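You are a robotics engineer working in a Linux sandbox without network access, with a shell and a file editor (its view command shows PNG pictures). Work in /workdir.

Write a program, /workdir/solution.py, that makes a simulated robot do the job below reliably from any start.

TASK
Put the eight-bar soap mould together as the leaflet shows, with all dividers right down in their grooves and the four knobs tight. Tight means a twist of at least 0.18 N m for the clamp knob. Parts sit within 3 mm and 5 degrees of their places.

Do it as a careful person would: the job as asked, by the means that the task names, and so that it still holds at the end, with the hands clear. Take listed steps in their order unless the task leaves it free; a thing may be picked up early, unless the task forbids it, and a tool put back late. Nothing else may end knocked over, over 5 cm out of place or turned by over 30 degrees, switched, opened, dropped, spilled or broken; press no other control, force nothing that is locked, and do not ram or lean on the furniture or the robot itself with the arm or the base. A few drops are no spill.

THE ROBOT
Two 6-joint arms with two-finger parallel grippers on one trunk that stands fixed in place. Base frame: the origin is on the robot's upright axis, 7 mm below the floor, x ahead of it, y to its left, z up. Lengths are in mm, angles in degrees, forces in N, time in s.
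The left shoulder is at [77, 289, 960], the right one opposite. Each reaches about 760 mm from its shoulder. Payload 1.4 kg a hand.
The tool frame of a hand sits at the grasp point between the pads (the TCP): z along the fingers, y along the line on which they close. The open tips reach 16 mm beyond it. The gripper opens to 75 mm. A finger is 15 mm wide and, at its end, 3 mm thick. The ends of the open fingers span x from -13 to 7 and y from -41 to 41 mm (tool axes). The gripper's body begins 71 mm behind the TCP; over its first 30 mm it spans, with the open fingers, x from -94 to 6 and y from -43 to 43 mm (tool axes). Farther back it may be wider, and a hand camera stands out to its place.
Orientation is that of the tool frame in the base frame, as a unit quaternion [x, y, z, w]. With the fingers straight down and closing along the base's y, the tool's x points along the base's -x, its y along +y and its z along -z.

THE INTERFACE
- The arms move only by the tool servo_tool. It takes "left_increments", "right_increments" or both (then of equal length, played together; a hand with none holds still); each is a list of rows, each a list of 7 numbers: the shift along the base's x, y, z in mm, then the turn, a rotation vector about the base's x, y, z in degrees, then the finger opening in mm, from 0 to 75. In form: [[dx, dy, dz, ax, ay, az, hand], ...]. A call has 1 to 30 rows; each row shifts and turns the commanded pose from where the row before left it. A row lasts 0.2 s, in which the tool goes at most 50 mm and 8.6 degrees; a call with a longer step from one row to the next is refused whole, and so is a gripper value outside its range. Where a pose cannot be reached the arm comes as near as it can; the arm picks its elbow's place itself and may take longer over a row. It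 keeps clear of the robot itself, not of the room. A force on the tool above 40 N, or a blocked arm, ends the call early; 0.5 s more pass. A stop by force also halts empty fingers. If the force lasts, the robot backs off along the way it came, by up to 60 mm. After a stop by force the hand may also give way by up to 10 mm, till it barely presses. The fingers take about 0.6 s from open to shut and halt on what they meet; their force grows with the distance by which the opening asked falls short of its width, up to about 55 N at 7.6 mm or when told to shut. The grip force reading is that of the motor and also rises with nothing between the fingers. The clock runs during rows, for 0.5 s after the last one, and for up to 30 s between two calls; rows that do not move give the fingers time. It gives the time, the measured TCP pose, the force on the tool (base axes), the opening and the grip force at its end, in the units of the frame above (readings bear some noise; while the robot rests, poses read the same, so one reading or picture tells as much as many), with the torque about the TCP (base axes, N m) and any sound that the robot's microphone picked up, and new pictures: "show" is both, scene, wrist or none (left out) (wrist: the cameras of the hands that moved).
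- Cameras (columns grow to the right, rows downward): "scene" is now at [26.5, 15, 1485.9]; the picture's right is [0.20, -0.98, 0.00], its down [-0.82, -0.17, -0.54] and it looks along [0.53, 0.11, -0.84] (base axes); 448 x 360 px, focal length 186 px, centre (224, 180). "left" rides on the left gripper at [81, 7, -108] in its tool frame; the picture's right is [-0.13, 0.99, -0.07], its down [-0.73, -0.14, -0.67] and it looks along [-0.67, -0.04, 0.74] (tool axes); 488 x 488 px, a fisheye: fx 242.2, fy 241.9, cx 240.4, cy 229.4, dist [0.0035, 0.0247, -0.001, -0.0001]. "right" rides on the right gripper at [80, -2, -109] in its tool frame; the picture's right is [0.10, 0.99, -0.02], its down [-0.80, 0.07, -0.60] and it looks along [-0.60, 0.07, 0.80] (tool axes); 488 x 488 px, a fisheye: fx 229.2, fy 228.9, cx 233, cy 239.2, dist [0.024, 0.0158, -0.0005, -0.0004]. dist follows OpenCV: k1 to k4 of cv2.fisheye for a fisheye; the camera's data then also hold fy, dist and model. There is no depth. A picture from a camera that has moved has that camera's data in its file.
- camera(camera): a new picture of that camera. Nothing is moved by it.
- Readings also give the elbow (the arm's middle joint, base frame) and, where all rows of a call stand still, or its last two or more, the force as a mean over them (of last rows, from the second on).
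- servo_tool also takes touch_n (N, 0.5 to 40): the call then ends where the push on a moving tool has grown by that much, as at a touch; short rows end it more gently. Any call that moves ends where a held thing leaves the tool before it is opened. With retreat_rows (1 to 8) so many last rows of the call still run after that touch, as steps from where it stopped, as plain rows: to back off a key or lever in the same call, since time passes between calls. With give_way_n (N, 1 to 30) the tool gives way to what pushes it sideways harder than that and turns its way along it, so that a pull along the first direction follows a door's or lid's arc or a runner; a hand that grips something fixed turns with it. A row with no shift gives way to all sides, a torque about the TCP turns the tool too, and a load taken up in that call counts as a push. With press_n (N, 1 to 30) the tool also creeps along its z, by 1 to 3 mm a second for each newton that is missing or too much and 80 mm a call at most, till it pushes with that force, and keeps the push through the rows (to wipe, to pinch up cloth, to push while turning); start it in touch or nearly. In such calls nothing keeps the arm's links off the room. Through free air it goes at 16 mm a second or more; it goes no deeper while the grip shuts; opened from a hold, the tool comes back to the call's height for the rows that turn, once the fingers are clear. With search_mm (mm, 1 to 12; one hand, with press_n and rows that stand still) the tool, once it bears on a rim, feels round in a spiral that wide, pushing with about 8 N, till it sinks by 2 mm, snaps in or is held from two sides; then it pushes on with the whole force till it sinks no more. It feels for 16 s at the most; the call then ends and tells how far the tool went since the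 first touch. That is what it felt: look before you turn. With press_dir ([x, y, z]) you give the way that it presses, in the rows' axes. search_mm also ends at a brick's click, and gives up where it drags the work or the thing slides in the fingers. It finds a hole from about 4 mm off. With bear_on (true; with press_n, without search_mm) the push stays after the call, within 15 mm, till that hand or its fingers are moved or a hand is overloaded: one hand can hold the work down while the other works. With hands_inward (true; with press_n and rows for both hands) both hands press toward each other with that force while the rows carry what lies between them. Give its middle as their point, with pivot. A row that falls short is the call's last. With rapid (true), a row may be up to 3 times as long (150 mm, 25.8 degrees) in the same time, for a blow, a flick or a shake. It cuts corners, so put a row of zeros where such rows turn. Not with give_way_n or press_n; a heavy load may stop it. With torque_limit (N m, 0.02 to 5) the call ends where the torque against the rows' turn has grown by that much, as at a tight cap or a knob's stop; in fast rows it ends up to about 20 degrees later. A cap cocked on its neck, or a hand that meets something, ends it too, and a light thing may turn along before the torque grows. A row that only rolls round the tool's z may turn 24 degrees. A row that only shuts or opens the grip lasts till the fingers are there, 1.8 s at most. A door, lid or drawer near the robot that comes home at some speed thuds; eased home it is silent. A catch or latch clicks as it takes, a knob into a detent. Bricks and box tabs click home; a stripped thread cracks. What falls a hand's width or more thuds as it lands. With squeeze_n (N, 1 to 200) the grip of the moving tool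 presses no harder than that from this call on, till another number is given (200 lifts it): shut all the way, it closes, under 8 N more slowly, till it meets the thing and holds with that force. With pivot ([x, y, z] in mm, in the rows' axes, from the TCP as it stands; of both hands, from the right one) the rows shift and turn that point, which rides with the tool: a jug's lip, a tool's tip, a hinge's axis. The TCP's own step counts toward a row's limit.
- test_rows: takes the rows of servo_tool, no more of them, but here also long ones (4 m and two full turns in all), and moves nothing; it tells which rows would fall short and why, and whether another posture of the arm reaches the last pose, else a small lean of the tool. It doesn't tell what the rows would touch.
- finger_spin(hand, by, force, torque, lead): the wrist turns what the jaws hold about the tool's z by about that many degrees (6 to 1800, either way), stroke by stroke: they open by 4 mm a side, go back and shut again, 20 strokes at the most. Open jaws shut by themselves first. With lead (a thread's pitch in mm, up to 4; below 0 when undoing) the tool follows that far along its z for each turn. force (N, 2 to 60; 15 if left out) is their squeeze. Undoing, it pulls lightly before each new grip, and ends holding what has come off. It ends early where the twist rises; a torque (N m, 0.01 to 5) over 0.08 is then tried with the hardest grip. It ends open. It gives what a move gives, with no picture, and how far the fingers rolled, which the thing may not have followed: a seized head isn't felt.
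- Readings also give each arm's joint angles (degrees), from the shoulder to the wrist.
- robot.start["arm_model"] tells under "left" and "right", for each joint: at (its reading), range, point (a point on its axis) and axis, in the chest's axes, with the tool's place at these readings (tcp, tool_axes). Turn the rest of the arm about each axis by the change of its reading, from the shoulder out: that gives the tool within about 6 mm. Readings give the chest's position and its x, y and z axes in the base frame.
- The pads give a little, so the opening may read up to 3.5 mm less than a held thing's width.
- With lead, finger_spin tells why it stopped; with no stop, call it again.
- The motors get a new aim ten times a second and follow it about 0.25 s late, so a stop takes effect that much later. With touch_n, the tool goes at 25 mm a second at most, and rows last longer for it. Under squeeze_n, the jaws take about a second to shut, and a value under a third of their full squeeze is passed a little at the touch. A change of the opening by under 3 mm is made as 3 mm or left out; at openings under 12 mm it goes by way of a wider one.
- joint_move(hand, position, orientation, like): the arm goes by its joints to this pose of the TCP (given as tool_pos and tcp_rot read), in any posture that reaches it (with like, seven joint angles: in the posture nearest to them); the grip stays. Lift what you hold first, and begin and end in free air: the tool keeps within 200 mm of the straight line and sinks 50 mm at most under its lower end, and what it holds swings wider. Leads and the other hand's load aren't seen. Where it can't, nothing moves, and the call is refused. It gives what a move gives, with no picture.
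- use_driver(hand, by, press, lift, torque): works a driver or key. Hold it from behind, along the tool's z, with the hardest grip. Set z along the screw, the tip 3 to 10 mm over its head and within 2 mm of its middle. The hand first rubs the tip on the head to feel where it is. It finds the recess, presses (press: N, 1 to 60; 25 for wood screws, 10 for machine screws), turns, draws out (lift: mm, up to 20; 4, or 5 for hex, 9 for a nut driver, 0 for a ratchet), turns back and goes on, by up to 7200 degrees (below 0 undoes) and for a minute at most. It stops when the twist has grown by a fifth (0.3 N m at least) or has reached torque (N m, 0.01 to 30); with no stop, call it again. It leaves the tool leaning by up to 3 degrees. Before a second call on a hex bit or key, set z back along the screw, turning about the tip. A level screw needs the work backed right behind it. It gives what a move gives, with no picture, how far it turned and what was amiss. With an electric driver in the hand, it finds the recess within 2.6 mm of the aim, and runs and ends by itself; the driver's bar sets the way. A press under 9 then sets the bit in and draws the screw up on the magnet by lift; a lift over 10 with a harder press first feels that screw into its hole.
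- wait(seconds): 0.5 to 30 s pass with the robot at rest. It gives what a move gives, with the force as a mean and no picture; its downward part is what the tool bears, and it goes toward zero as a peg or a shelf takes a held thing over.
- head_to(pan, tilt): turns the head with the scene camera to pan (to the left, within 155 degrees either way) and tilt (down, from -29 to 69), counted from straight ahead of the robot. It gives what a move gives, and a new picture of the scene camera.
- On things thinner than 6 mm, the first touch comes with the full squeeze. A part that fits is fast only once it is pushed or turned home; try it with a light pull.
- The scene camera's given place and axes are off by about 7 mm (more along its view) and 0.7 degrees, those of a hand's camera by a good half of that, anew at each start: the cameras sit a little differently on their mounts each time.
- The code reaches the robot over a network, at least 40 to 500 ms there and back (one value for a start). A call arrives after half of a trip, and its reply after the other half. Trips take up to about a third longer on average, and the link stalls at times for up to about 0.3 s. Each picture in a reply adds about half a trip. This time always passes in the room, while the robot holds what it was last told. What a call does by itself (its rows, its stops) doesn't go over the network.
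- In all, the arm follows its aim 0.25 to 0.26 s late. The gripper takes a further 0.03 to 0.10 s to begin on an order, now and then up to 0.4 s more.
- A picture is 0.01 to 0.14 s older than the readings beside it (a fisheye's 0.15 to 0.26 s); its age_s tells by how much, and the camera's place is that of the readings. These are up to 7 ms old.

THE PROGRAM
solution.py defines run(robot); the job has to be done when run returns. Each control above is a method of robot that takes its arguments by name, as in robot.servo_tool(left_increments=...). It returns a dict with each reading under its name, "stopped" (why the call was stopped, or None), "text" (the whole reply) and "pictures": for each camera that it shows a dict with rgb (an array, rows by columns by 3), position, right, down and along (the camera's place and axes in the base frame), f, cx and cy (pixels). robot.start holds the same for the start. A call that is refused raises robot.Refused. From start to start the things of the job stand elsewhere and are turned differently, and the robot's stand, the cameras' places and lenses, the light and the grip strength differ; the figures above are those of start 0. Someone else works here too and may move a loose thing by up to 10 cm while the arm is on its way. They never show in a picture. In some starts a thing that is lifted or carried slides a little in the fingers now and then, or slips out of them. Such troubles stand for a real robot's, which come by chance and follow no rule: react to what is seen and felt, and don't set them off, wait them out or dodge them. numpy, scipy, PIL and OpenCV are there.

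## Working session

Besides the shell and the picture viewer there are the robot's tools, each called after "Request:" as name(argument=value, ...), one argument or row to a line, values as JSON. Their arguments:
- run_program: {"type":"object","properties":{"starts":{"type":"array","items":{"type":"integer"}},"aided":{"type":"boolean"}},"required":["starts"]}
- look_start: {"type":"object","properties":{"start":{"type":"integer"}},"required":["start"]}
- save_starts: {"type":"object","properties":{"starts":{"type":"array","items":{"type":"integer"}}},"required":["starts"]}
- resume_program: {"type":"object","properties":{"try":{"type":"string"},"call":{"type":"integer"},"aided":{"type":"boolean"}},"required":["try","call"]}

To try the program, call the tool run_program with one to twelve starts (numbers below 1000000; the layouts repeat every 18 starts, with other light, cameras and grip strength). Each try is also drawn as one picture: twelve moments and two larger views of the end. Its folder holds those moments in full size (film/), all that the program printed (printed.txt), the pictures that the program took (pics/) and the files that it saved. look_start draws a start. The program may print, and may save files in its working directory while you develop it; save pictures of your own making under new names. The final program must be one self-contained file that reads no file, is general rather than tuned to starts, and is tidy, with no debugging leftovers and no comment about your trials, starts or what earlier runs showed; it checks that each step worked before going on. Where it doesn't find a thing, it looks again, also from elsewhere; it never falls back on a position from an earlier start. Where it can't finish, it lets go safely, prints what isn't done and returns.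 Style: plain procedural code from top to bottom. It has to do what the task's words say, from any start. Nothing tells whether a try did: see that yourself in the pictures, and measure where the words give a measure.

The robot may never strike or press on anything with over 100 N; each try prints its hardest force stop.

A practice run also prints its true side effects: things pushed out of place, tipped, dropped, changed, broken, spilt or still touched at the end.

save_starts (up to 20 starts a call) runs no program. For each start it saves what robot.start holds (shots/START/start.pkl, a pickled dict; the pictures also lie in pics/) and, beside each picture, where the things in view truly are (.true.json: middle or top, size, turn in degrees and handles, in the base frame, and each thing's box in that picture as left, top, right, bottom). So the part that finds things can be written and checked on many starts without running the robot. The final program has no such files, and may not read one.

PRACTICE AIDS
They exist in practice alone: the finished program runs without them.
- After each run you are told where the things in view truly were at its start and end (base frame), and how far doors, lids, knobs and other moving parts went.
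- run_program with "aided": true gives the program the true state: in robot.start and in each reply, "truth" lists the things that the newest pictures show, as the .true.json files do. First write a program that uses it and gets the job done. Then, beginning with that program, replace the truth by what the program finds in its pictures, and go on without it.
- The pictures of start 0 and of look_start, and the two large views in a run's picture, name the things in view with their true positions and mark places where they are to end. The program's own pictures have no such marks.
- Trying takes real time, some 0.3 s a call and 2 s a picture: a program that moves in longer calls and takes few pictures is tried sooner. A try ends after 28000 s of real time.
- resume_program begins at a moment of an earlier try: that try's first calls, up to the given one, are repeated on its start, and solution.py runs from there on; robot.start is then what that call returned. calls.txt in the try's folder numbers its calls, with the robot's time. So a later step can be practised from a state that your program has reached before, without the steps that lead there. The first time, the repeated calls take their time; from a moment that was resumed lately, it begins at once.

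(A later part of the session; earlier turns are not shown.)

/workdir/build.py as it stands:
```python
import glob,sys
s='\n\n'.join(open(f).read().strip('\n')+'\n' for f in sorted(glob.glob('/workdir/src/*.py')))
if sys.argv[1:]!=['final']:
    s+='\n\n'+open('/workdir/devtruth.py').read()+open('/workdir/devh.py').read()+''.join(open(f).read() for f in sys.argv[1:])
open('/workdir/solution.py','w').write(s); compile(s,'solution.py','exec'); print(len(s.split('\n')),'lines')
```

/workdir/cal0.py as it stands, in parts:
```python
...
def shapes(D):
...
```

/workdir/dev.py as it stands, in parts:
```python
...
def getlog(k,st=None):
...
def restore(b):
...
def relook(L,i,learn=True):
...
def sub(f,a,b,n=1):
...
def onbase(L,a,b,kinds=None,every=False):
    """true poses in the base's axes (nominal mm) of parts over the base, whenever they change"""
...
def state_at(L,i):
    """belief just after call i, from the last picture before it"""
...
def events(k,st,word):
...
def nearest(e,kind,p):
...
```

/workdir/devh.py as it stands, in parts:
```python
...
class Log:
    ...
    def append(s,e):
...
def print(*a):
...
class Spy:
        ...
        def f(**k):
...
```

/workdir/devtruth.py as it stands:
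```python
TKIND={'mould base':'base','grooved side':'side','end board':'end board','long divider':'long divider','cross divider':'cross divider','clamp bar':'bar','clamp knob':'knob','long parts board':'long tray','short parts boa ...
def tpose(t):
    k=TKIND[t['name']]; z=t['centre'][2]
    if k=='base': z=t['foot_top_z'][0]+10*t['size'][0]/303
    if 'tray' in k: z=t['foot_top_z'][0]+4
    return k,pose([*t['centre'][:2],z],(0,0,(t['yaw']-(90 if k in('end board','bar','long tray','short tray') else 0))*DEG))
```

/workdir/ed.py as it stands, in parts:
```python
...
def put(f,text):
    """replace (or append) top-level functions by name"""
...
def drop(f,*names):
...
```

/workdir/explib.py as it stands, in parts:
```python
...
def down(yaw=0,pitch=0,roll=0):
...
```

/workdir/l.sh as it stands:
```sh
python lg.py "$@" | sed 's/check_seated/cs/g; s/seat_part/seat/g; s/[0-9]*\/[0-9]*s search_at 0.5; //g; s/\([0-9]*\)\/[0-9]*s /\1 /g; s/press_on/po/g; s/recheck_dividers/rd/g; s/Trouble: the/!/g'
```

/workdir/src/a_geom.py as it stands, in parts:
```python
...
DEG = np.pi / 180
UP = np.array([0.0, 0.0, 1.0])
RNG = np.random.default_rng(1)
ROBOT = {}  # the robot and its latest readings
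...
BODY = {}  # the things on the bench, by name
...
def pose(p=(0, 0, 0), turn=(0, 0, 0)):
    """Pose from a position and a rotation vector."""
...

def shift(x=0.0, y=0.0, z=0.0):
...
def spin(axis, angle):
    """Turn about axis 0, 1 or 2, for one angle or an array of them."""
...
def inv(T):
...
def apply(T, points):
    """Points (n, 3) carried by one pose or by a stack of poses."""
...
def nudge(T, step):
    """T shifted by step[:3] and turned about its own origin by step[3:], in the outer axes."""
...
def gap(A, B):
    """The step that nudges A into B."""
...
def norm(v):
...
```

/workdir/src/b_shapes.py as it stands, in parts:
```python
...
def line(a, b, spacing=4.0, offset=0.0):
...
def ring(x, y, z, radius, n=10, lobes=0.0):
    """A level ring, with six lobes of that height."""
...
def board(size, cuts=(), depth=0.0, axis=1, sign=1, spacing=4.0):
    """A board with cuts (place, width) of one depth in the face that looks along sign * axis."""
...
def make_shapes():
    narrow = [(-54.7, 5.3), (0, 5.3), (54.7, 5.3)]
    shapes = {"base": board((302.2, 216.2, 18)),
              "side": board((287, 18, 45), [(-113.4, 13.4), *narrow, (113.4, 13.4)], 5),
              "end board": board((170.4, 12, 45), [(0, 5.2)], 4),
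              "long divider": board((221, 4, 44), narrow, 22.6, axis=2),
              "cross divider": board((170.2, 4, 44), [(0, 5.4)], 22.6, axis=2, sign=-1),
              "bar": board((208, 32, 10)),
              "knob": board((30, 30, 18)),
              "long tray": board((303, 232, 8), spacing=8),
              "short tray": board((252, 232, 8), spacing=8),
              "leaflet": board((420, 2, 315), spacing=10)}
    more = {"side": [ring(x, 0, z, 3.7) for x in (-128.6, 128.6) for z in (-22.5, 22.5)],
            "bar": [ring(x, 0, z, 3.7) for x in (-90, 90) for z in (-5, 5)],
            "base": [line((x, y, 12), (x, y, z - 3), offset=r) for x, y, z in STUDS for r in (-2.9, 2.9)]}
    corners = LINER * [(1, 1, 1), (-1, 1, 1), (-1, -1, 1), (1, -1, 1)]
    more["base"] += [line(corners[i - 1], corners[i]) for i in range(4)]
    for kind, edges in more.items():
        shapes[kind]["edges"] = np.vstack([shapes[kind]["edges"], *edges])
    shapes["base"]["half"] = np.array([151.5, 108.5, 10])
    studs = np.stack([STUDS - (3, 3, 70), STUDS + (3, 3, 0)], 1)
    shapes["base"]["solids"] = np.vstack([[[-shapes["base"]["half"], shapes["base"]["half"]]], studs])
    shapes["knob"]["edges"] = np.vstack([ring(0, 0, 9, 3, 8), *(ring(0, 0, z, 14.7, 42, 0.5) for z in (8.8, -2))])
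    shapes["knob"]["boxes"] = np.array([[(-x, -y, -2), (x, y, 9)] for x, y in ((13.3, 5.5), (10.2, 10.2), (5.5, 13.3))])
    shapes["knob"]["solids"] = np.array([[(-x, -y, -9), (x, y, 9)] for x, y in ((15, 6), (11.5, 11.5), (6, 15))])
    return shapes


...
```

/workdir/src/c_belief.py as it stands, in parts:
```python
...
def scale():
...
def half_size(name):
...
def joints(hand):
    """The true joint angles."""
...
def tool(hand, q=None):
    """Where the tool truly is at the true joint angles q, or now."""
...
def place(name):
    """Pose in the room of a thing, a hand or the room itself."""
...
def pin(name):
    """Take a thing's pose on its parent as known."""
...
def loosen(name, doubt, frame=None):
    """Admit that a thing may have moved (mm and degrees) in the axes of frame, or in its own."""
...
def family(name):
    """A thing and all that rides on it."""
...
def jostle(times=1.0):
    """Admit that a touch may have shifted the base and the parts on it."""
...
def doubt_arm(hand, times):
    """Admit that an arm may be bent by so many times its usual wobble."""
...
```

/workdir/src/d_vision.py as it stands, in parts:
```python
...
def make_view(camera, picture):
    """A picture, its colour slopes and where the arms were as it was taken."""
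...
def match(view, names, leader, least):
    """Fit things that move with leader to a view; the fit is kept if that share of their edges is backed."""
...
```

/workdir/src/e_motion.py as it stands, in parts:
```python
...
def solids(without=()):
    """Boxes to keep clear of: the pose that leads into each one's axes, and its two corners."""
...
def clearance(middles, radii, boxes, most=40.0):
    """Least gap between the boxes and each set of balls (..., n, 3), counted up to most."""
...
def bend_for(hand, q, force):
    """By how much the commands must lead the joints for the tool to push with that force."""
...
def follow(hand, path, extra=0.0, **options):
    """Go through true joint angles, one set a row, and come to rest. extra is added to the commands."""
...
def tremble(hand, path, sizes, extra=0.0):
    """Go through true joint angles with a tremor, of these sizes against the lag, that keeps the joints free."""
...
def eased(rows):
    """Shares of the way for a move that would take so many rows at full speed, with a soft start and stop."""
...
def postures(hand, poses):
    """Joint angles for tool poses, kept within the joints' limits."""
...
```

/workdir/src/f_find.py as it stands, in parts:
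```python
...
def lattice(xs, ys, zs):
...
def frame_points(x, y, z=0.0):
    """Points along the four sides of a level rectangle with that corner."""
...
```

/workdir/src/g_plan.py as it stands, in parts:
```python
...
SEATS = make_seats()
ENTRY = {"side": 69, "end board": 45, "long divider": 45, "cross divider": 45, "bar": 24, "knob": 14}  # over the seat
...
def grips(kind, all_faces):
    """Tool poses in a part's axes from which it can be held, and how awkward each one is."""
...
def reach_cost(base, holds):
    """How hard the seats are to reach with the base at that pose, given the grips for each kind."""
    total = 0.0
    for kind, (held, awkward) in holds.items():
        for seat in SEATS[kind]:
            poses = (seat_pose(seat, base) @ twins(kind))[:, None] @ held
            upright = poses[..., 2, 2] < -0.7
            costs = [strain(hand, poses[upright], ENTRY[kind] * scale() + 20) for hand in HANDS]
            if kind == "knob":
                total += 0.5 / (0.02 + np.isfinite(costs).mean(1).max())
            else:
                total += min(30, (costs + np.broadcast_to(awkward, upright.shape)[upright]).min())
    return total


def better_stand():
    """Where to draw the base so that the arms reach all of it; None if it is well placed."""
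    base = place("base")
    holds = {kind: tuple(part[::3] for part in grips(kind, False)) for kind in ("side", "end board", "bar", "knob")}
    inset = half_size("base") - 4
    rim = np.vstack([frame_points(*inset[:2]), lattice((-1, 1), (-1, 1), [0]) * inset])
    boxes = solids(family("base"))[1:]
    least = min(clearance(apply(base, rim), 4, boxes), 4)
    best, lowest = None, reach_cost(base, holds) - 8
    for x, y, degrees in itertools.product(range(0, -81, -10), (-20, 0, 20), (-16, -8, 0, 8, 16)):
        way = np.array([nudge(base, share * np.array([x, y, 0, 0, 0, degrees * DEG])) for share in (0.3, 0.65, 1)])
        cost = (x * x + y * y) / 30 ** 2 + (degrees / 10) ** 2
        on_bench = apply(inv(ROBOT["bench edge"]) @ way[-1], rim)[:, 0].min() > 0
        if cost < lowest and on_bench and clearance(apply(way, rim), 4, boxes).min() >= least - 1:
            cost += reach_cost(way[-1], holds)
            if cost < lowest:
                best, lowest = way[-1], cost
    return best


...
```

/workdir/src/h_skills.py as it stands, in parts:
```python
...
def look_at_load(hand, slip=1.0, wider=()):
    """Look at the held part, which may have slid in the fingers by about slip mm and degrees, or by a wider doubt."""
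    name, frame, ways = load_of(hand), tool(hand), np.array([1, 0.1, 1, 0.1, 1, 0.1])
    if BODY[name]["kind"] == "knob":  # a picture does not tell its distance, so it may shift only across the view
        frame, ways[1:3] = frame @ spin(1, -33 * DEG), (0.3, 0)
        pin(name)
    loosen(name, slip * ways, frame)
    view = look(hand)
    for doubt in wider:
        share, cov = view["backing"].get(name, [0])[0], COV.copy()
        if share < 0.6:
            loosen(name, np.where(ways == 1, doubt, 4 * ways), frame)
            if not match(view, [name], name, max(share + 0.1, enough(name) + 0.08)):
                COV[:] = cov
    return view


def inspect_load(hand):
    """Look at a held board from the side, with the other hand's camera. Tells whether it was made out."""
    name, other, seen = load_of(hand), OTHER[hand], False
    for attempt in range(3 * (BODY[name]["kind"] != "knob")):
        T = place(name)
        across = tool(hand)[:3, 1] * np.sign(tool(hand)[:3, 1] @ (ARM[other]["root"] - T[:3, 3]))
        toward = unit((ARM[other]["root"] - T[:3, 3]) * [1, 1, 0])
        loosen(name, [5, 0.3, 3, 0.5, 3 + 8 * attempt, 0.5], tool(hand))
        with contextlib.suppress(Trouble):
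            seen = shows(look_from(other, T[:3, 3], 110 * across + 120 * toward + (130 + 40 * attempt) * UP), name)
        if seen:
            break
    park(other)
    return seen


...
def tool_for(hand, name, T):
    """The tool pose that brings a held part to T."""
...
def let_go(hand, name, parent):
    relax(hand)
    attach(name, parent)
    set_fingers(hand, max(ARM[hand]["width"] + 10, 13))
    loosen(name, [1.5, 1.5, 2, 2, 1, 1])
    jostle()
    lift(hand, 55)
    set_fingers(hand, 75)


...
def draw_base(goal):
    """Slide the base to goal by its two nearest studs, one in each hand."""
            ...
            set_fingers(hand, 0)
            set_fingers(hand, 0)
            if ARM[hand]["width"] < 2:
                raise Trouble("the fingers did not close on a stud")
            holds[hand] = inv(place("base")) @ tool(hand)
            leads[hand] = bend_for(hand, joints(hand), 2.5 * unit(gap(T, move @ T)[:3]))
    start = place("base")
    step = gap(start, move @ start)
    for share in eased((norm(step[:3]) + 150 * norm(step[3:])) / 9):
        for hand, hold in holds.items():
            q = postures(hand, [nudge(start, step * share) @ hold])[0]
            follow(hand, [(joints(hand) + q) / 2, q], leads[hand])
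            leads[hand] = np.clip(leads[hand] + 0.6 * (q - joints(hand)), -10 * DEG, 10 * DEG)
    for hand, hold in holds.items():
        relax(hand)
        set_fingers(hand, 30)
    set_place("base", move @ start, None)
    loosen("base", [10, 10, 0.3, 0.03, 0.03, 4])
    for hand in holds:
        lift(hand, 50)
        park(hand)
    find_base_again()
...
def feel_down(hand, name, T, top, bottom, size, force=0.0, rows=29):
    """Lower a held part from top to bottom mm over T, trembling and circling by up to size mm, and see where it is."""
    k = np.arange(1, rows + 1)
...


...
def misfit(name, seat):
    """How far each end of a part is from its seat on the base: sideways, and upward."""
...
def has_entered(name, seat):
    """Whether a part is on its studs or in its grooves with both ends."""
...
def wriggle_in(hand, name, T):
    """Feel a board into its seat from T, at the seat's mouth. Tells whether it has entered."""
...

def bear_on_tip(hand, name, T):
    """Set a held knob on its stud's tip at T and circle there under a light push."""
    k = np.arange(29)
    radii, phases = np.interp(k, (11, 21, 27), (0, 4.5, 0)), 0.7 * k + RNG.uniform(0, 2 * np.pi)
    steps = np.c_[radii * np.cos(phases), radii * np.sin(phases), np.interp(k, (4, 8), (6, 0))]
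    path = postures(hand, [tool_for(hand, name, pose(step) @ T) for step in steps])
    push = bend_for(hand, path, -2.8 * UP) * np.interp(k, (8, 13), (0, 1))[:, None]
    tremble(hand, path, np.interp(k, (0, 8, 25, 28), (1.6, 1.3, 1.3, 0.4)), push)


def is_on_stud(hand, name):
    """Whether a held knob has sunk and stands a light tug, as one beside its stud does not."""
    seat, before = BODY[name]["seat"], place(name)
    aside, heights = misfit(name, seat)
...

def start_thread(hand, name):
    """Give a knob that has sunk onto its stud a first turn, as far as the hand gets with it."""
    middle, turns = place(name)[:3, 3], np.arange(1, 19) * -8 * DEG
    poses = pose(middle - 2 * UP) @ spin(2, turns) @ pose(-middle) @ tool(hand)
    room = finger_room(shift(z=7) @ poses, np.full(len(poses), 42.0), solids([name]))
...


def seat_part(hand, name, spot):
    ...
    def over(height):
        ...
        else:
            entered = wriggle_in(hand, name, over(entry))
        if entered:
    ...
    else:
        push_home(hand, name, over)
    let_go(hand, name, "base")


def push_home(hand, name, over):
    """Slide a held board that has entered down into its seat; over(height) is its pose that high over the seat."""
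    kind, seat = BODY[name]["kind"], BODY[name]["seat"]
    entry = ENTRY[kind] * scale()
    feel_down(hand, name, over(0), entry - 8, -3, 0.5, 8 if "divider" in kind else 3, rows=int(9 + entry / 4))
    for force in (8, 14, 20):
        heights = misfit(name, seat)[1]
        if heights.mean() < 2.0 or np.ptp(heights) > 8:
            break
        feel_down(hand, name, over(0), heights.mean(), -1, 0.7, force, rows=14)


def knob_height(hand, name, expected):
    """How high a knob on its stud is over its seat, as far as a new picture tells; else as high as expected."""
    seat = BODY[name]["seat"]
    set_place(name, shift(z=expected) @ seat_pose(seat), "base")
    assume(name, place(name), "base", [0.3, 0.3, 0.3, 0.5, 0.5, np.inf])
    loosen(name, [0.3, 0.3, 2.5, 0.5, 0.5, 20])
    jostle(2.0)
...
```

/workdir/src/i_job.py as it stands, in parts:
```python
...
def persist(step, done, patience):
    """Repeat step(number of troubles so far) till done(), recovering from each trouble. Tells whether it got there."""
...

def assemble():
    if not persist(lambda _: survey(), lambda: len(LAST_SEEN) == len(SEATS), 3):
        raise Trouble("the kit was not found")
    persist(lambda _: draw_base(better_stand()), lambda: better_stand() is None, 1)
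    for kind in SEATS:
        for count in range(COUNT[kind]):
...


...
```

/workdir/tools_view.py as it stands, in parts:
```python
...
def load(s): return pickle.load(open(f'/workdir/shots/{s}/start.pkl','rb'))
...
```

```bash
cd /workdir && cat > e2.py <<'E'
from ed import *
sub('b','''    shapes["knob"]["edges"] = np.vstack([ring(0, 0, 9, 3, 8), *(ring(0, 0, z, 14.7, 42, 0.5) for z in (8.8, -2))])
    shapes["knob"]["boxes"] = np.array([[(-x, -y, -2), (x, y, 9)] for x, y in ((13.3, 5.5), (10.2, 10.2), (5.5, 13.3))])''',
'''    head = [ring(0, 0, 9, 3, 8), *(ring(0, 0, z, 14.7, 42, 0.5) for z in (8.8, -2.6))]
    boss = [ring(0, 0, -9, 7.1, 18), *(line((0, 0, -9), (0, 0, -3), 2, r) for r in (-7.1, 7.1))]
    bulk = ((13.3, 5.5, -2.6), (10.2, 10.2, -2.6), (5.5, 13.3, -2.6), (4.9, 4.9, -9))
    shapes["knob"]["edges"] = np.vstack(head + boss)
    shapes["knob"]["boxes"] = np.array([[(-x, -y, z), (x, y, 9)] for x, y, z in bulk])''')
sub('g','total += 0.5 / (0.02 + np.isfinite(costs).mean(1).max())','total += 1 / (0.02 + np.isfinite(costs).mean(1).max())')
put('g','''def better_stand():
    """Where to draw the base so that the arms reach all of it; None if it is well placed."""
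    base = place("base")
    holds = {kind: tuple(part[::3] for part in grips(kind, False)) for kind in ("side", "end board", "bar")}
    holds["knob"] = tuple(part[:9] for part in grips("knob", False))
    inset = half_size("base") - 4
    rim = np.vstack([frame_points(*inset[:2]), lattice((-1, 1), (-1, 1), [0]) * inset])
    boxes = solids(family("base"))[1:]
    least = min(clearance(apply(base, rim), 4, boxes), 4)
    best, lowest = None, reach_cost(base, holds) - 9
    for x, y, degrees in itertools.product(range(0, -71, -7), (0, -15, 15, -30, 30), range(-20, 21, 4)):
        way = np.array([nudge(base, share * np.array([x, y, 0, 0, 0, degrees * DEG])) for share in (0.3, 0.65, 1)])
        cost = (x * x + y * y) / 30 ** 2 + (degrees / 10) ** 2
        on_bench = apply(inv(ROBOT["bench edge"]) @ way[-1], rim)[:, 0].min() > 0
        if cost + 8 < lowest and on_bench and clearance(apply(way, rim), 4, boxes).min() >= least - 1:
            cost += reach_cost(way[-1], holds)
            if cost < lowest:
                best, lowest = way[-1], cost
    return best''')
sub('g','if cost + 8 < lowest and','if cost < lowest and')
sub('g','total += 1 / (0.02 + np.isfinite(costs).mean(1).max())','total += max(1 / (0.02 + np.isfinite(costs).mean(1).max()) - 2, 0)')
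sub('h','''    for share in eased((norm(step[:3]) + 150 * norm(step[3:])) / 9):
        for hand, hold in holds.items():
            q = postures(hand, [nudge(start, step * share) @ hold])[0]
            follow(hand, [(joints(hand) + q) / 2, q], leads[hand])
            leads[hand] = np.clip(leads[hand] + 0.6 * (q - joints(hand)), -10 * DEG, 10 * DEG)
''','''    for share in [*eased((norm(step[:3]) + 150 * norm(step[3:])) / 9), *np.ones(12)]:
        for hand, hold in holds.items():
            q = postures(hand, [nudge(start, step * share) @ hold])[0]
            follow(hand, [(joints(hand) + q) / 2, q], leads[hand])
            leads[hand] = np.clip(leads[hand] + 0.7 * (q - joints(hand)), -10 * DEG, 10 * DEG)
        if all(norm((tool(hand) - move @ start @ hold)[:2, 3]) < 2.5 for hand, hold in holds.items()):
            break
''')
sub('i','''    persist(lambda _: draw_base(better_stand()), lambda: better_stand() is None, 1)
''','''    bring_base_in_reach()
''')
sub('i','def assemble():','''def bring_base_in_reach():
    for _ in range(3):
        goals = [better_stand()]
        if goals[0] is None:
            break
        persist(lambda _: draw_base(goals.pop()), lambda: not goals, 1)


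def assemble():''')
E
python e2.py; cat > t_rc.py <<'E'
from dev import *
def terms(base):
    holds = {kind: tuple(part[::3] if kind!='knob' else part[:9] for part in grips(kind, False)) for kind in ("side", "end board", "bar", "knob")}; o=[]
    S=dict(SEATS)
    for kind in holds:
        for s in S[kind]:
            SEATS[kind]=[s]; o.append(reach_cost(base,{kind:holds[kind]}))
        SEATS[kind]=S[kind]
    return ' '.join('%.0f'%x for x in o)
for k,st in [(19,s) for s in (52,38,42,45,39,53,36,37,41,43,44,46)]+[(16,s) for s in (22,29,30,31,32,33,34)]:
    L=getlog(k,st); i=(events(k,st,'draw_base')+events(k,st,'take'))[0][0]
    state_at(L,i); b=place('base'); t=time.time(); g=better_stand()
    print(st,terms(b),'' if g is None else '> %s %s'%((gap(b,g)/[1,1,1,DEG,DEG,DEG])[[0,1,5]].round(),terms(g)),'%.0fs'%(time.time()-t))
E
python t_rc.py
```

```text
52 0 0 0 30 30 0 13 16 0 0 > [-14. -30.  -4.] 0 0 0 1 3 0 16 8 0 0 2s
38 0 0 0 0 0 0 0 0 0 0  0s
42 6 0 0 0 0 0 2 0 7 0 > [-49.   0.   4.] 0 0 0 0 0 0 0 0 1 0 5s
45 0 0 0 0 0 30 0 0 12 3 > [-21.  30.   4.] 0 0 0 0 0 0 0 0 6 0 2s
39 1 0 0 0 0 0 14 0 0 0  5s
53 30 0 0 0 0 0 28 0 4 0 > [-63.  15.  -8.] 0 0 0 0 0 0 5 0 0 0 5s
36 1 0 0 0 0 0 2 0 0 0  0s
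37 0 0 0 0 0 0 0 0 1 0  0s
41 1 0 0 0 0 0 9 0 1 0  2s
43 0 0 0 0 0 0 0 0 0 0  0s
44 30 0 0 0 0 0 16 0 8 0 > [-70. -15.   0.] 1 0 0 0 0 0 3 0 1 0 5s
46 0 0 0 0 1 0 1 5 0 0  0s
22 0 0 0 0 0 0 0 0 16 0 > [-42.  15.  12.] 0 0 0 0 0 0 0 0 2 0 4s
29 30 0 0 0 0 0 10 0 5 0 > [-63.   0.   0.] 1 0 0 0 0 0 2 0 0 0 1s
30 30 0 0 0 0 0 11 0 2 0 > [-49.  15.  -4.] 0 0 0 0 0 0 2 0 0 0 6s
31 0 0 0 0 0 0 0 0 0 0  0s
32 4 0 0 0 0 0 3 0 4 0  2s
33 0 0 0 30 30 0 11 13 0 0 > [-56.  30.  16.] 0 0 0 0 0 0 1 5 0 0 4s
34 0 0 0 30 30 0 13 17 0 0 > [-14. -30.  -4.] 0 0 0 1 3 0 16 8 0 0 1s
```

```bash
cd /workdir && cat > t_kb4.py <<'E'
from dev import *
S=pickle.load(open('tmp/held.pkl','rb')); o=[]; LL={}
for st,j,h,n,p,sn in S:
    if st not in LL: LL={st:getlog(19 if st>35 else 16,st)}
    restore(sn); v=make_view(h,p); t=nearest(LL[st][j],'knob',place(n)[:3,3]); R=spin(2,np.arctan2(-tool(h)[0,1],tool(h)[1,1]))[:3,:3]
    F=tool(h)@spin(1,-33*DEG); pin(n); loosen(n,[1.5,1,1.5,4,4,4],F); match(v,[n],n,0); a=place(n)[:3,2]@R/DEG
    relook(LL[st],j); b=place(n)[:3,2]@R/DEG
    o.append((t['tilt'],'t%d l%d %.0f,%.0f(%.0f,%.0f)'%(t['tilt'],np.arccos(-tool(h)[2,2])/DEG,*a[:2],*b[:2])))
o.sort(); print(' | '.join(x[1] for x in o[:40:2]+o[-32:]))
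E
python t_kb4.py
```

```text
t0 l0 2,-1(-1,1) | t0 l0 3,1(1,-0) | t0 l1 3,0(-0,0) | t0 l31 1,-0(1,-1) | t0 l32 1,-1(2,-0) | t0 l38 2,-0(2,-0) | t0 l9 2,-0(-0,-1) | t1 l0 -1,0(-1,-0) | t1 l0 3,-1(0,0) | t1 l0 4,-2(-0,0) | t1 l1 3,0(0,1) | t1 l15 1,1(0,-0) | t1 l16 1,-0(0,1) | t1 l22 3,-0(1,1) | t1 l23 4,-1(0,-1) | t1 l31 2,-1(1,-1) | t1 l32 0,-1(0,-1) | t1 l33 1,1(1,0) | t1 l39 -0,-1(0,-0) | t1 l40 0,-1(0,-1) | t2 l27 2,0(0,1) | t2 l28 1,0(1,-0) | t2 l31 0,0(1,-0) | t2 l31 2,-2(1,-1) | t2 l38 3,-0(1,1) | t2 l39 1,0(1,0) | t2 l40 0,-2(1,-1) | t2 l44 3,-1(1,-0) | t2 l6 5,0(0,-0) | t2 l7 -0,0(0,0) | t2 l7 3,-1(-0,-0) | t3 l0 3,-0(0,0) | t3 l0 4,-2(0,0) | t3 l1 3,1(1,1) | t3 l10 1,-0(1,-1) | t3 l16 1,-1(1,-1) | t3 l2 2,-1(1,-0) | t3 l28 4,1(2,-0) | t3 l38 3,0(1,1) | t4 l1 1,1(0,0) | t4 l14 -0,-0(0,-1) | t4 l15 -0,-0(0,0) | t4 l15 1,-3(1,1) | t4 l30 2,4(1,1) | t4 l4 1,-0(0,-0) | t5 l1 -0,-1(-0,-1) | t5 l1 -0,1(1,1) | t5 l1 1,-1(1,0) | t6 l0 -1,2(-0,-0) | t6 l44 3,5(-0,0) | t6 l7 1,1(0,-0) | t8 l0 1,1(1,1)
```

```bash
cd /workdir && cat > e2.py <<'E'
from ed import *
sub('g','reach_cost(base, holds) - 9','reach_cost(base, holds) - 5')
sub('g','(0, -15, 15, -30, 30)','(0, -10, 10, -20, 20, -30, 30)')
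sub('h','''  # a picture does not tell its distance, so it may shift only across the view
        frame, ways[1:3] = frame @ spin(1, -33 * DEG), (0.3, 0)''','''  # a picture hardly tells its distance, so it shifts mostly across the view
        frame, ways[1:3] = frame @ spin(1, -33 * DEG), 0.3''')
put('h','''def bear_on_tip(hand, name, T):
    """Set a held knob on its stud's tip at T, circle there under a light push, then push straight down."""
    k = np.arange(29)
    radii, phases = np.interp(k, (11, 21, 27), (0, 4.5, 0)), 0.7 * k + RNG.uniform(0, 2 * np.pi)
    steps = np.c_[radii * np.cos(phases), radii * np.sin(phases), np.interp(k, (4, 8), (6, 0))]
    path = postures(hand, [tool_for(hand, name, pose(step) @ T) for step in steps])
    push = bend_for(hand, path, -UP)
    softness = (tool(hand, path[-1]) - tool(hand, path[-1] + push[-1]))[2, 3]
    push *= np.interp(k, (8, 13), (0, np.clip(12 / softness, 2.6, 6)))[:, None]
    tremble(hand, path, np.interp(k, (0, 8, 25, 28), (1.6, 1.3, 1.3, 0.4)), push)
    miss = (place(name) - T)[:3, 3]
    if miss[2] > -6:
        feel_down(hand, name, shift(*miss[:2]) @ T, -6, -12, 1.5, rows=16)''')
sub('h','''    """Lower a held part from top to bottom mm over T, trembling and circling by up to size mm, and see where it is."""''','''    """Lower a held part from top to bottom mm over T, trembling and circling by up to size mm; look at a board."""''')
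sub('h','''    jostle()
    doubt_arm(hand, 2)
    look_at_load(hand, 1 + force / 10, () if BODY[name]["kind"] == "knob" else (4, 10))''','''    jostle()
    if BODY[name]["kind"] != "knob":
        doubt_arm(hand, 2)
        look_at_load(hand, 1 + force / 10, (4, 10))''')
E
python e2.py; ./l.sh 19 45 985 1024 lm | sed 's/ bae.*\( cr[0-9]:[^ ]*\).*\( m\[\)/\2/' | cut -c1-110 | tr '\n' ';' | tr -s ' '; echo; ./l.sh 19 42 280 400 | cut -c1-900; python -c "
from dev import *
L=getlog(19,42); onbase(L,280,400,['end board'])"; ./l.sh 19 41 745 790 | cut -c1-600;
```

```text
; #998 l bae:0.75/166 ba2:0.72/109 lor:0.96/76 si2:0.85/149 cr2:0.81/77 cr3:0.88/103 kn4:0.85/73; #1008 l ba2:0.83/135 lor:0.94/65 si2:0.84/129 cr3:0.98/99 en1:0.81/94 kn4:0.68/74; #1016 l ba2:0.81/159 lor:0.99/70 si2:0.83/128 cr3:0.90/114 en1:0.81/96 kn2:0.90/72 kn4:0.77/74 m[0. 0.] [-;1016 rd -inf m[0.5 0.8] [1.1 2.2] m[1.1 0.8] [2.7 2.3] m[1. 1.5] [2.6 1.9];1016 cs X1 m[0.5 0.8] [1.1 2.2]; #1018 l m[0.2 0.2] [0.3 0.7];1018 cs X2 m[1.5 1.] [1.4 1.2]; #1019 l m[0.9 0.6] [1. 1.2];1019 cs X3 m[0.8 1.3] [0.6 0.9]; #1020 l m[1. 1.] [0.3 0.7];1020 cs L m[1. 1.] [0.3 0.7]; #1021 l m[0.7 0.7] [-0.2 0.4];1024 real 4218 cpu 156;
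; 285 po E2 -1.0 30.0; 302 ! E2 is not in its seat; 304 search_for end board; 336 !re is no way to get a Eto its seat; 338 search_for end board; 354 !re is no way to get a Eto its seat; 356 search_for end board; 364 take E2 l; 373 seat l E2; 387 cs E2; 388 take L l; 396 seat l L
#372(14) E[-112 1 97 y0 t16] | #374(4) E[-115 -8 123 y0 t10] | #375(5) E[-113 -1 87 y0 t1] | #377(8) E[-112 -2 50 y0 t0] | #378(11) E[-113 -1 48 y0 t0] | #380(30) E[-113 -1 33 y0 t0] | #382(21) E[-113 -1 0 y0 t0] | 

; 758 rd 1.0; 758 cs X3; 762 po X3 0.2 12.0; 771 take K4 l; 774 ! arm does not reach that far; 776 search_for knob; 786 take K4 r
```

```bash
cd /workdir && ./l.sh 19 42 150 303 lm | sed 's/ \(bae\|si\|lo\|ba\|kn\|cr\)[a-z0-9]*:[^ ]*//g' | cut -c1-130 | tail -32 | tr -s ' '; python -c "
from dev import *
L=getlog(19,42); onbase(L,190,300,['end board','side'])"; ./l.sh 19 41 770 776 lp | cut -c1-250
```

```text
 #222 l en1:0.83/117 en2:0.95/38 held [1.7 0.1 11.9 -0. -0.7 0.4] w12.2 m[5.2 5.4] [47.8 46.1] f
 #224 l en1:0.80/107 en2:0.95/38 held [1.6 0.1 12.3 -0. -1. 0.4] w12.2 m[6.5 6.5] [45.9 39.3] f
 #226 l en1:0.83/102 en2:0.93/40 held [1.4 0.1 13.5 -0. -2.1 0.4] w12.2 m[3.4 3.3] [39.3 34.5] f
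 #228 l en1:0.76/87 en2:0.64/42 held [2.6 0. 14.9 -0. -2.8 0.4] w12.2 m[5. 5.] [24.1 18.9] f
 #230 l en1:0.75/89 en2:0.82/44 held [1.7 0. 16.3 -0. -4.2 0.4] w12.2 m[1.6 1.7] [22.6 16.9] f
 #232 l en1:0.76/89 en2:0.80/44 held [-0.1 0.1 17.5 -0. -5.5 0.3] w12.2 m[2.2 2.3] [22.9 14.2]
236 cs E2 m[2.2 2.2] [23.1 14.3]
 #237 l en1:0.85/142 en2:0.64/107 m[0.2 0.5] [17.4 18.2]
237 po E2 0.4 12.0
 #239 l en2:0.25/149 m[0.3 0.6] [18.3 18.]
 #247 l en2:0.25/150 m[0.2 0.3] [19.6 18.]
 #249 l en1:0.82/145 en2:0.38/143 m[0. 0.] [0. 0.]
 #251 l en1:0.86/147 en2:0.62/141 m[0.8 0.4] [11. 16.]
251 po E2 1.0 18.0
 #253 l en2:0.18/149 m[0.9 0.5] [11.5 15.7]
 #262 l en2:0.18/148 m[0.4 0.5] [12.6 14.3]
 #264 l en1:0.83/127 en2:0.26/162 m[0. 0.] [0. 0.]
 #266 l en1:0.88/141 en2:0.48/162 m[0. 0.] [0. 0.]
 #268 l en1:0.87/136 en2:0.58/172 m[0.5 0.8] [18.9 7.6]
 #270 l en1:0.88/147 en2:0.58/162 m[0.7 1.] [18.2 7.4]
270 po E2 -1.0 24.0
 #272 l en2:0.24/174 m[0.6 1.] [20.7 9.9]
 #281 l en2:0.26/164 m[1.3 0.6] [28.6 7.4]
 #283 l en1:0.87/143 en2:0.69/163 m[2.4 1.6] [29.7 6.3]
 #285 l en1:0.84/123 en2:0.70/164 m[3.4 1.7] [35.9 3.6]
285 po E2 -1.0 30.0
 #287 l en2:0.65/181 m[4.5 1.7] [45. -1.8]
 #296 l en2:0.60/182 m[4.6 2.] [46.1 -2.3]
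 #298 l en1:0.82/116 en2:0.62/152 m[4.6 1.9] [46.4 -1.8] m[0. 0.] [0. 0.]
 #300 l en1:0.80/117 en2:0.41/158 m[0. 0.] [0. 0.]
 #302 l en1:0.82/129 en2:0.47/173
302 ! E2 is not in its seat
#191(15) E[16 -51 157 y1 t4] | #192(5) E[1 -33 88 y0 t0] | #194(9) E[2 -36 8 y0 t0] | #195(7) E[1 -36 0 y0 t1] | #211(8) E[2 -38 0 y0 t0] | #212(14) E[2 -38 73 y0 t0] | #214(12) E[-58 -27 117 y-45 t3] | #215(12) E[-112 -4 90 y0 t1] | #217(9) E[-113 1 52 y0 t0] | #218(11) E[-111 1 50 y0 t0] | #221(30) E[-112 4 45 y1 t1] | #223(30) E[-112 5 41 y0 t4] | #225(30) E[-114 3 36 y0 t7] | #227(21) E[-112 4 23 y0 t16] | #229(15) E[-112 1 23 y0 t16] | #231(15) E[-112 3 23 y0 t16] | 


    #771 l bae:0.61/88 si1:0.76/160 lor:0.88/151 si2:0.84/159 ba2:0.89/72 cr1:0.87/128 cr2:0.89/133 en2:0.65/100 cr3:0.89/132 | plan K4 take l 1.1 seat (([-0. , -0. , 11.3]), 40)
771 take K4 l
    #774 l kn4:0.74/74
774 ! arm does not reach that far
776 search_for knob
776 search_at 0.5
```

```bash
cd /workdir && cat > e2.py <<'E'
from ed import *
sub('h','0.5, 3 + 8 * attempt, 0.5]','0.5, 7 + 6 * attempt, 0.5]')
sub('h','entered = wriggle_in(hand, name, over(entry))','entered = wriggle_in(hand, name, over(entry)) and push_home(hand, name, over)')
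sub('h','''        start_thread(hand, name)
    else:
        push_home(hand, name, over)
''','''        start_thread(hand, name)
''')
drop('h','push_home')
sub('h','def bear_on_tip(','''def push_home(hand, name, over):
    """Slide a held board down to over(0), its pose in its seat. Tells whether both its ends are indeed in."""
    kind, seat = BODY[name]["kind"], BODY[name]["seat"]
    entry = ENTRY[kind] * scale()
    feel_down(hand, name, over(0), entry - 8, -3, 0.5, 8 if "divider" in kind else 3, rows=int(9 + entry / 4))
    if misfit(name, seat)[1].mean() > 0.27 * entry:
        inspect_load(hand)
        if not has_entered(name, seat):
            return False
    for force in (8, 14, 20):
        heights = misfit(name, seat)[1]
        if heights.mean() < 2.0 or np.ptp(heights) > 8:
            break
        feel_down(hand, name, over(0), heights.mean(), -1, 0.7, force, rows=14)
    return True


def bear_on_tip(''')
E
python e2.py; python - <<'E'
import re,glob
# height after the first push of each board
o=[]
for f in glob.glob('/workdir/runs/01[69]_start*/out.txt'):
    t=open(f).read().split('\n')
    for i,l in enumerate(t):
        m=re.search(r'feel_down \w+ (\w)\D*\d? .* -3.0 0.5',l)
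        if m:
            k=[x for x in t[i+1:i+4] if 'misfit' in x][:1]
            if k:
                h=[float(x) for x in re.findall(r'-?\d+\.\d*',k[0].split('[')[-1])]
                if sum(h)/2>6: o.append('%s%s'%(m[1],[round(x) for x in h]))
print(*o)
E
python build.py
```

```text
e[24, 19] c[10, 8] l[10, 10] c[5, 8] c[12, 15] c[11, 8] c[9, 10] l[11, 12] c[6, 8] c[9, 10] c[9, 9] c[6, 7] e[8, 6] c[16, 17] c[6, 7] c[13, 11] c[6, 10] l[14, 13] c[9, 8] e[17, 15] l[9, 7] l[9, 7] c[13, 16] c[15, 10] l[13, 14] c[10, 10] c[9, 10] l[8, 8] c[10, 6] c[17, 18] e[8, 7] c[9, 9] c[10, 9] c[8, 6] c[12, 11] l[10, 5] c[10, 12] c[6, 10] l[7, 7] c[8, 6]
2739 lines
```

```bash
cd /workdir && python build.py && python -c "import ast;ast.parse(open('solution.py').read())" && wc -l solution.py src/*.py && awk 'length>120' src/*.py | head && cat build.py && python -m pyflakes solution.py 2>&1 | head
```

```text
2739 lines
  2738 solution.py
   176 src/a_geom.py
   121 src/b_shapes.py
   203 src/c_belief.py
   339 src/d_vision.py
   323 src/e_motion.py
   487 src/f_find.py
   243 src/g_plan.py
   614 src/h_skills.py
   134 src/i_job.py
  5378 total
import glob,sys
s='\n\n'.join(open(f).read().strip('\n')+'\n' for f in sorted(glob.glob('/workdir/src/*.py')))
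if sys.argv[1:]!=['final']:
    s+='\n\n'+open('/workdir/devtruth.py').read()+open('/workdir/devh.py').read()+''.join(open(f).read() for f in sys.argv[1:])
open('/workdir/solution.py','w').write(s); compile(s,'solution.py','exec'); print(len(s.split('\n')),'lines')
python3.13: No module named pyflakes
```

```bash
cd /workdir && cat src/i_job.py
```

```text
# ---------------------------------------------------------------- the job

def finished(kind):
    return sum(BODY[name].get("home", False) for name in seated(kind))


def take_stock(kind):
    """Count the loose parts that lie in a seat as seated, and those that could not be taken as lost."""
    for name in loose(kind):
        seats = [seat for seat in free_seats(kind) if has_entered(name, seat)]
        if seats:
            BODY[name]["seat"] = seats[0]
            attach(name, "base")
        elif BODY[name].get("suspect"):
            lose(name)


def advance(kind, whim):
    """Do the next step toward getting one more part of a kind home."""
    take_stock(kind)
    for name in seated(kind):
        if not BODY[name].get("home"):
            if kind == "knob":
                tighten(name)
            else:
                check_seated(name)
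            BODY[name]["home"] = True
            return
    held = [name for name in map(load_of, HANDS) if name]
    if not held and missing(kind):
        return search_for(kind)
    steps = {name: next_step(name, free_seats(kind), whim, False) for name in held or loose(kind)}
    if min(step["cost"] for step in steps.values()) > 6:
        steps = {name: next_step(name, free_seats(kind), whim, True) for name in steps}
    name = min(steps, key=lambda key: steps[key]["cost"])
    step = steps[name]
    if np.isinf(step["cost"]) or BODY[name].get("failures", 0) >= 2 or BODY[name]["kind"] != kind:
        if held:
            put_away(step["hand"])
        else:
            lose(name)
        raise Trouble(f"there is no way to get a {kind} to its seat")
    if step["do"] == "take":
        take(name, step["hand"], step["grip"])
    elif step["do"] == "rest":
        rest(step["hand"], name, step["spot"])
    elif step["do"] == "pass":
        hand_over(step["hand"], name, step["spot"], step["grip"])
    else:
        seat_part(step["hand"], name, step["spot"])


def recover(trouble):
    """Get both hands clear after a trouble. A part that is in its seat stays there."""
    for hand in HANDS:
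        name = load_of(hand)
        if name:
            order("wait", seconds=0.6)
            if not still_holds(hand):
                lose(name)
            elif "seat" in BODY[name] and has_entered(name, BODY[name]["seat"]):
                let_go(hand, name, "base")
    for hand in sorted(HANDS, key=lambda hand: bool(load_of(hand))):
        back_off(hand)
    if str(trouble) == BASE_MOVED:
        find_base_again()


def persist(step, done, patience):
    """Repeat step(number of troubles so far) till done(), recovering from each trouble. Tells whether it got there."""
    troubles, pending = 0, None
    for _ in range(12 * patience):
        try:
            if pending:
                trouble, pending = pending, None
                recover(trouble)
            elif done() or troubles > patience:
                break
            else:
                step(troubles)
        except (Trouble, ROBOT["robot"].Refused, ValueError) as trouble:
            print("Trouble:", trouble)
            troubles, pending = troubles + 1, trouble if troubles <= patience else None
    return done()


def complete(kind, count):
    """Get that many parts of a kind home."""
    if not persist(lambda troubles: advance(kind, min(troubles, 3)), lambda: finished(kind) >= count, 12):
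        raise Trouble(f"a {kind} could not be put in")


def recheck_dividers(limit):
    """Work on the knobs shakes the dividers up: see again to those that seem more than limit mm high."""
    for kind in ("cross divider", "long divider"):
        for name in seated(kind):
            BODY[name]["home"] = misfit(name, BODY[name]["seat"])[1].mean() < limit
        complete(kind, COUNT[kind])


def bring_base_in_reach():
    for _ in range(3):
        goals = [better_stand()]
        if goals[0] is None:
            break
        persist(lambda _: draw_base(goals.pop()), lambda: not goals, 1)


def assemble():
    if not persist(lambda _: survey(), lambda: len(LAST_SEEN) == len(SEATS), 3):
        raise Trouble("the kit was not found")
    bring_base_in_reach()
    for kind in SEATS:
        for count in range(COUNT[kind]):
            if kind == "knob":
                recheck_dividers(1.0)
            complete(kind, count + 1)
    recheck_dividers(-np.inf)


def run(robot):
    wake(robot)
    try:
        assemble()
    except Trouble as trouble:
        print("Giving up:", trouble)
    for hand in sorted(HANDS, key=lambda hand: bool(load_of(hand))):
        persist(lambda _: put_away(hand), lambda: not load_of(hand), 3)
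        for action in (back_off, park):
            with contextlib.suppress(Trouble, robot.Refused):
                action(hand)
    for kind in SEATS:
        if finished(kind) < COUNT[kind]:
            print(f"Not done: {COUNT[kind] - finished(kind)} x {kind}")
```

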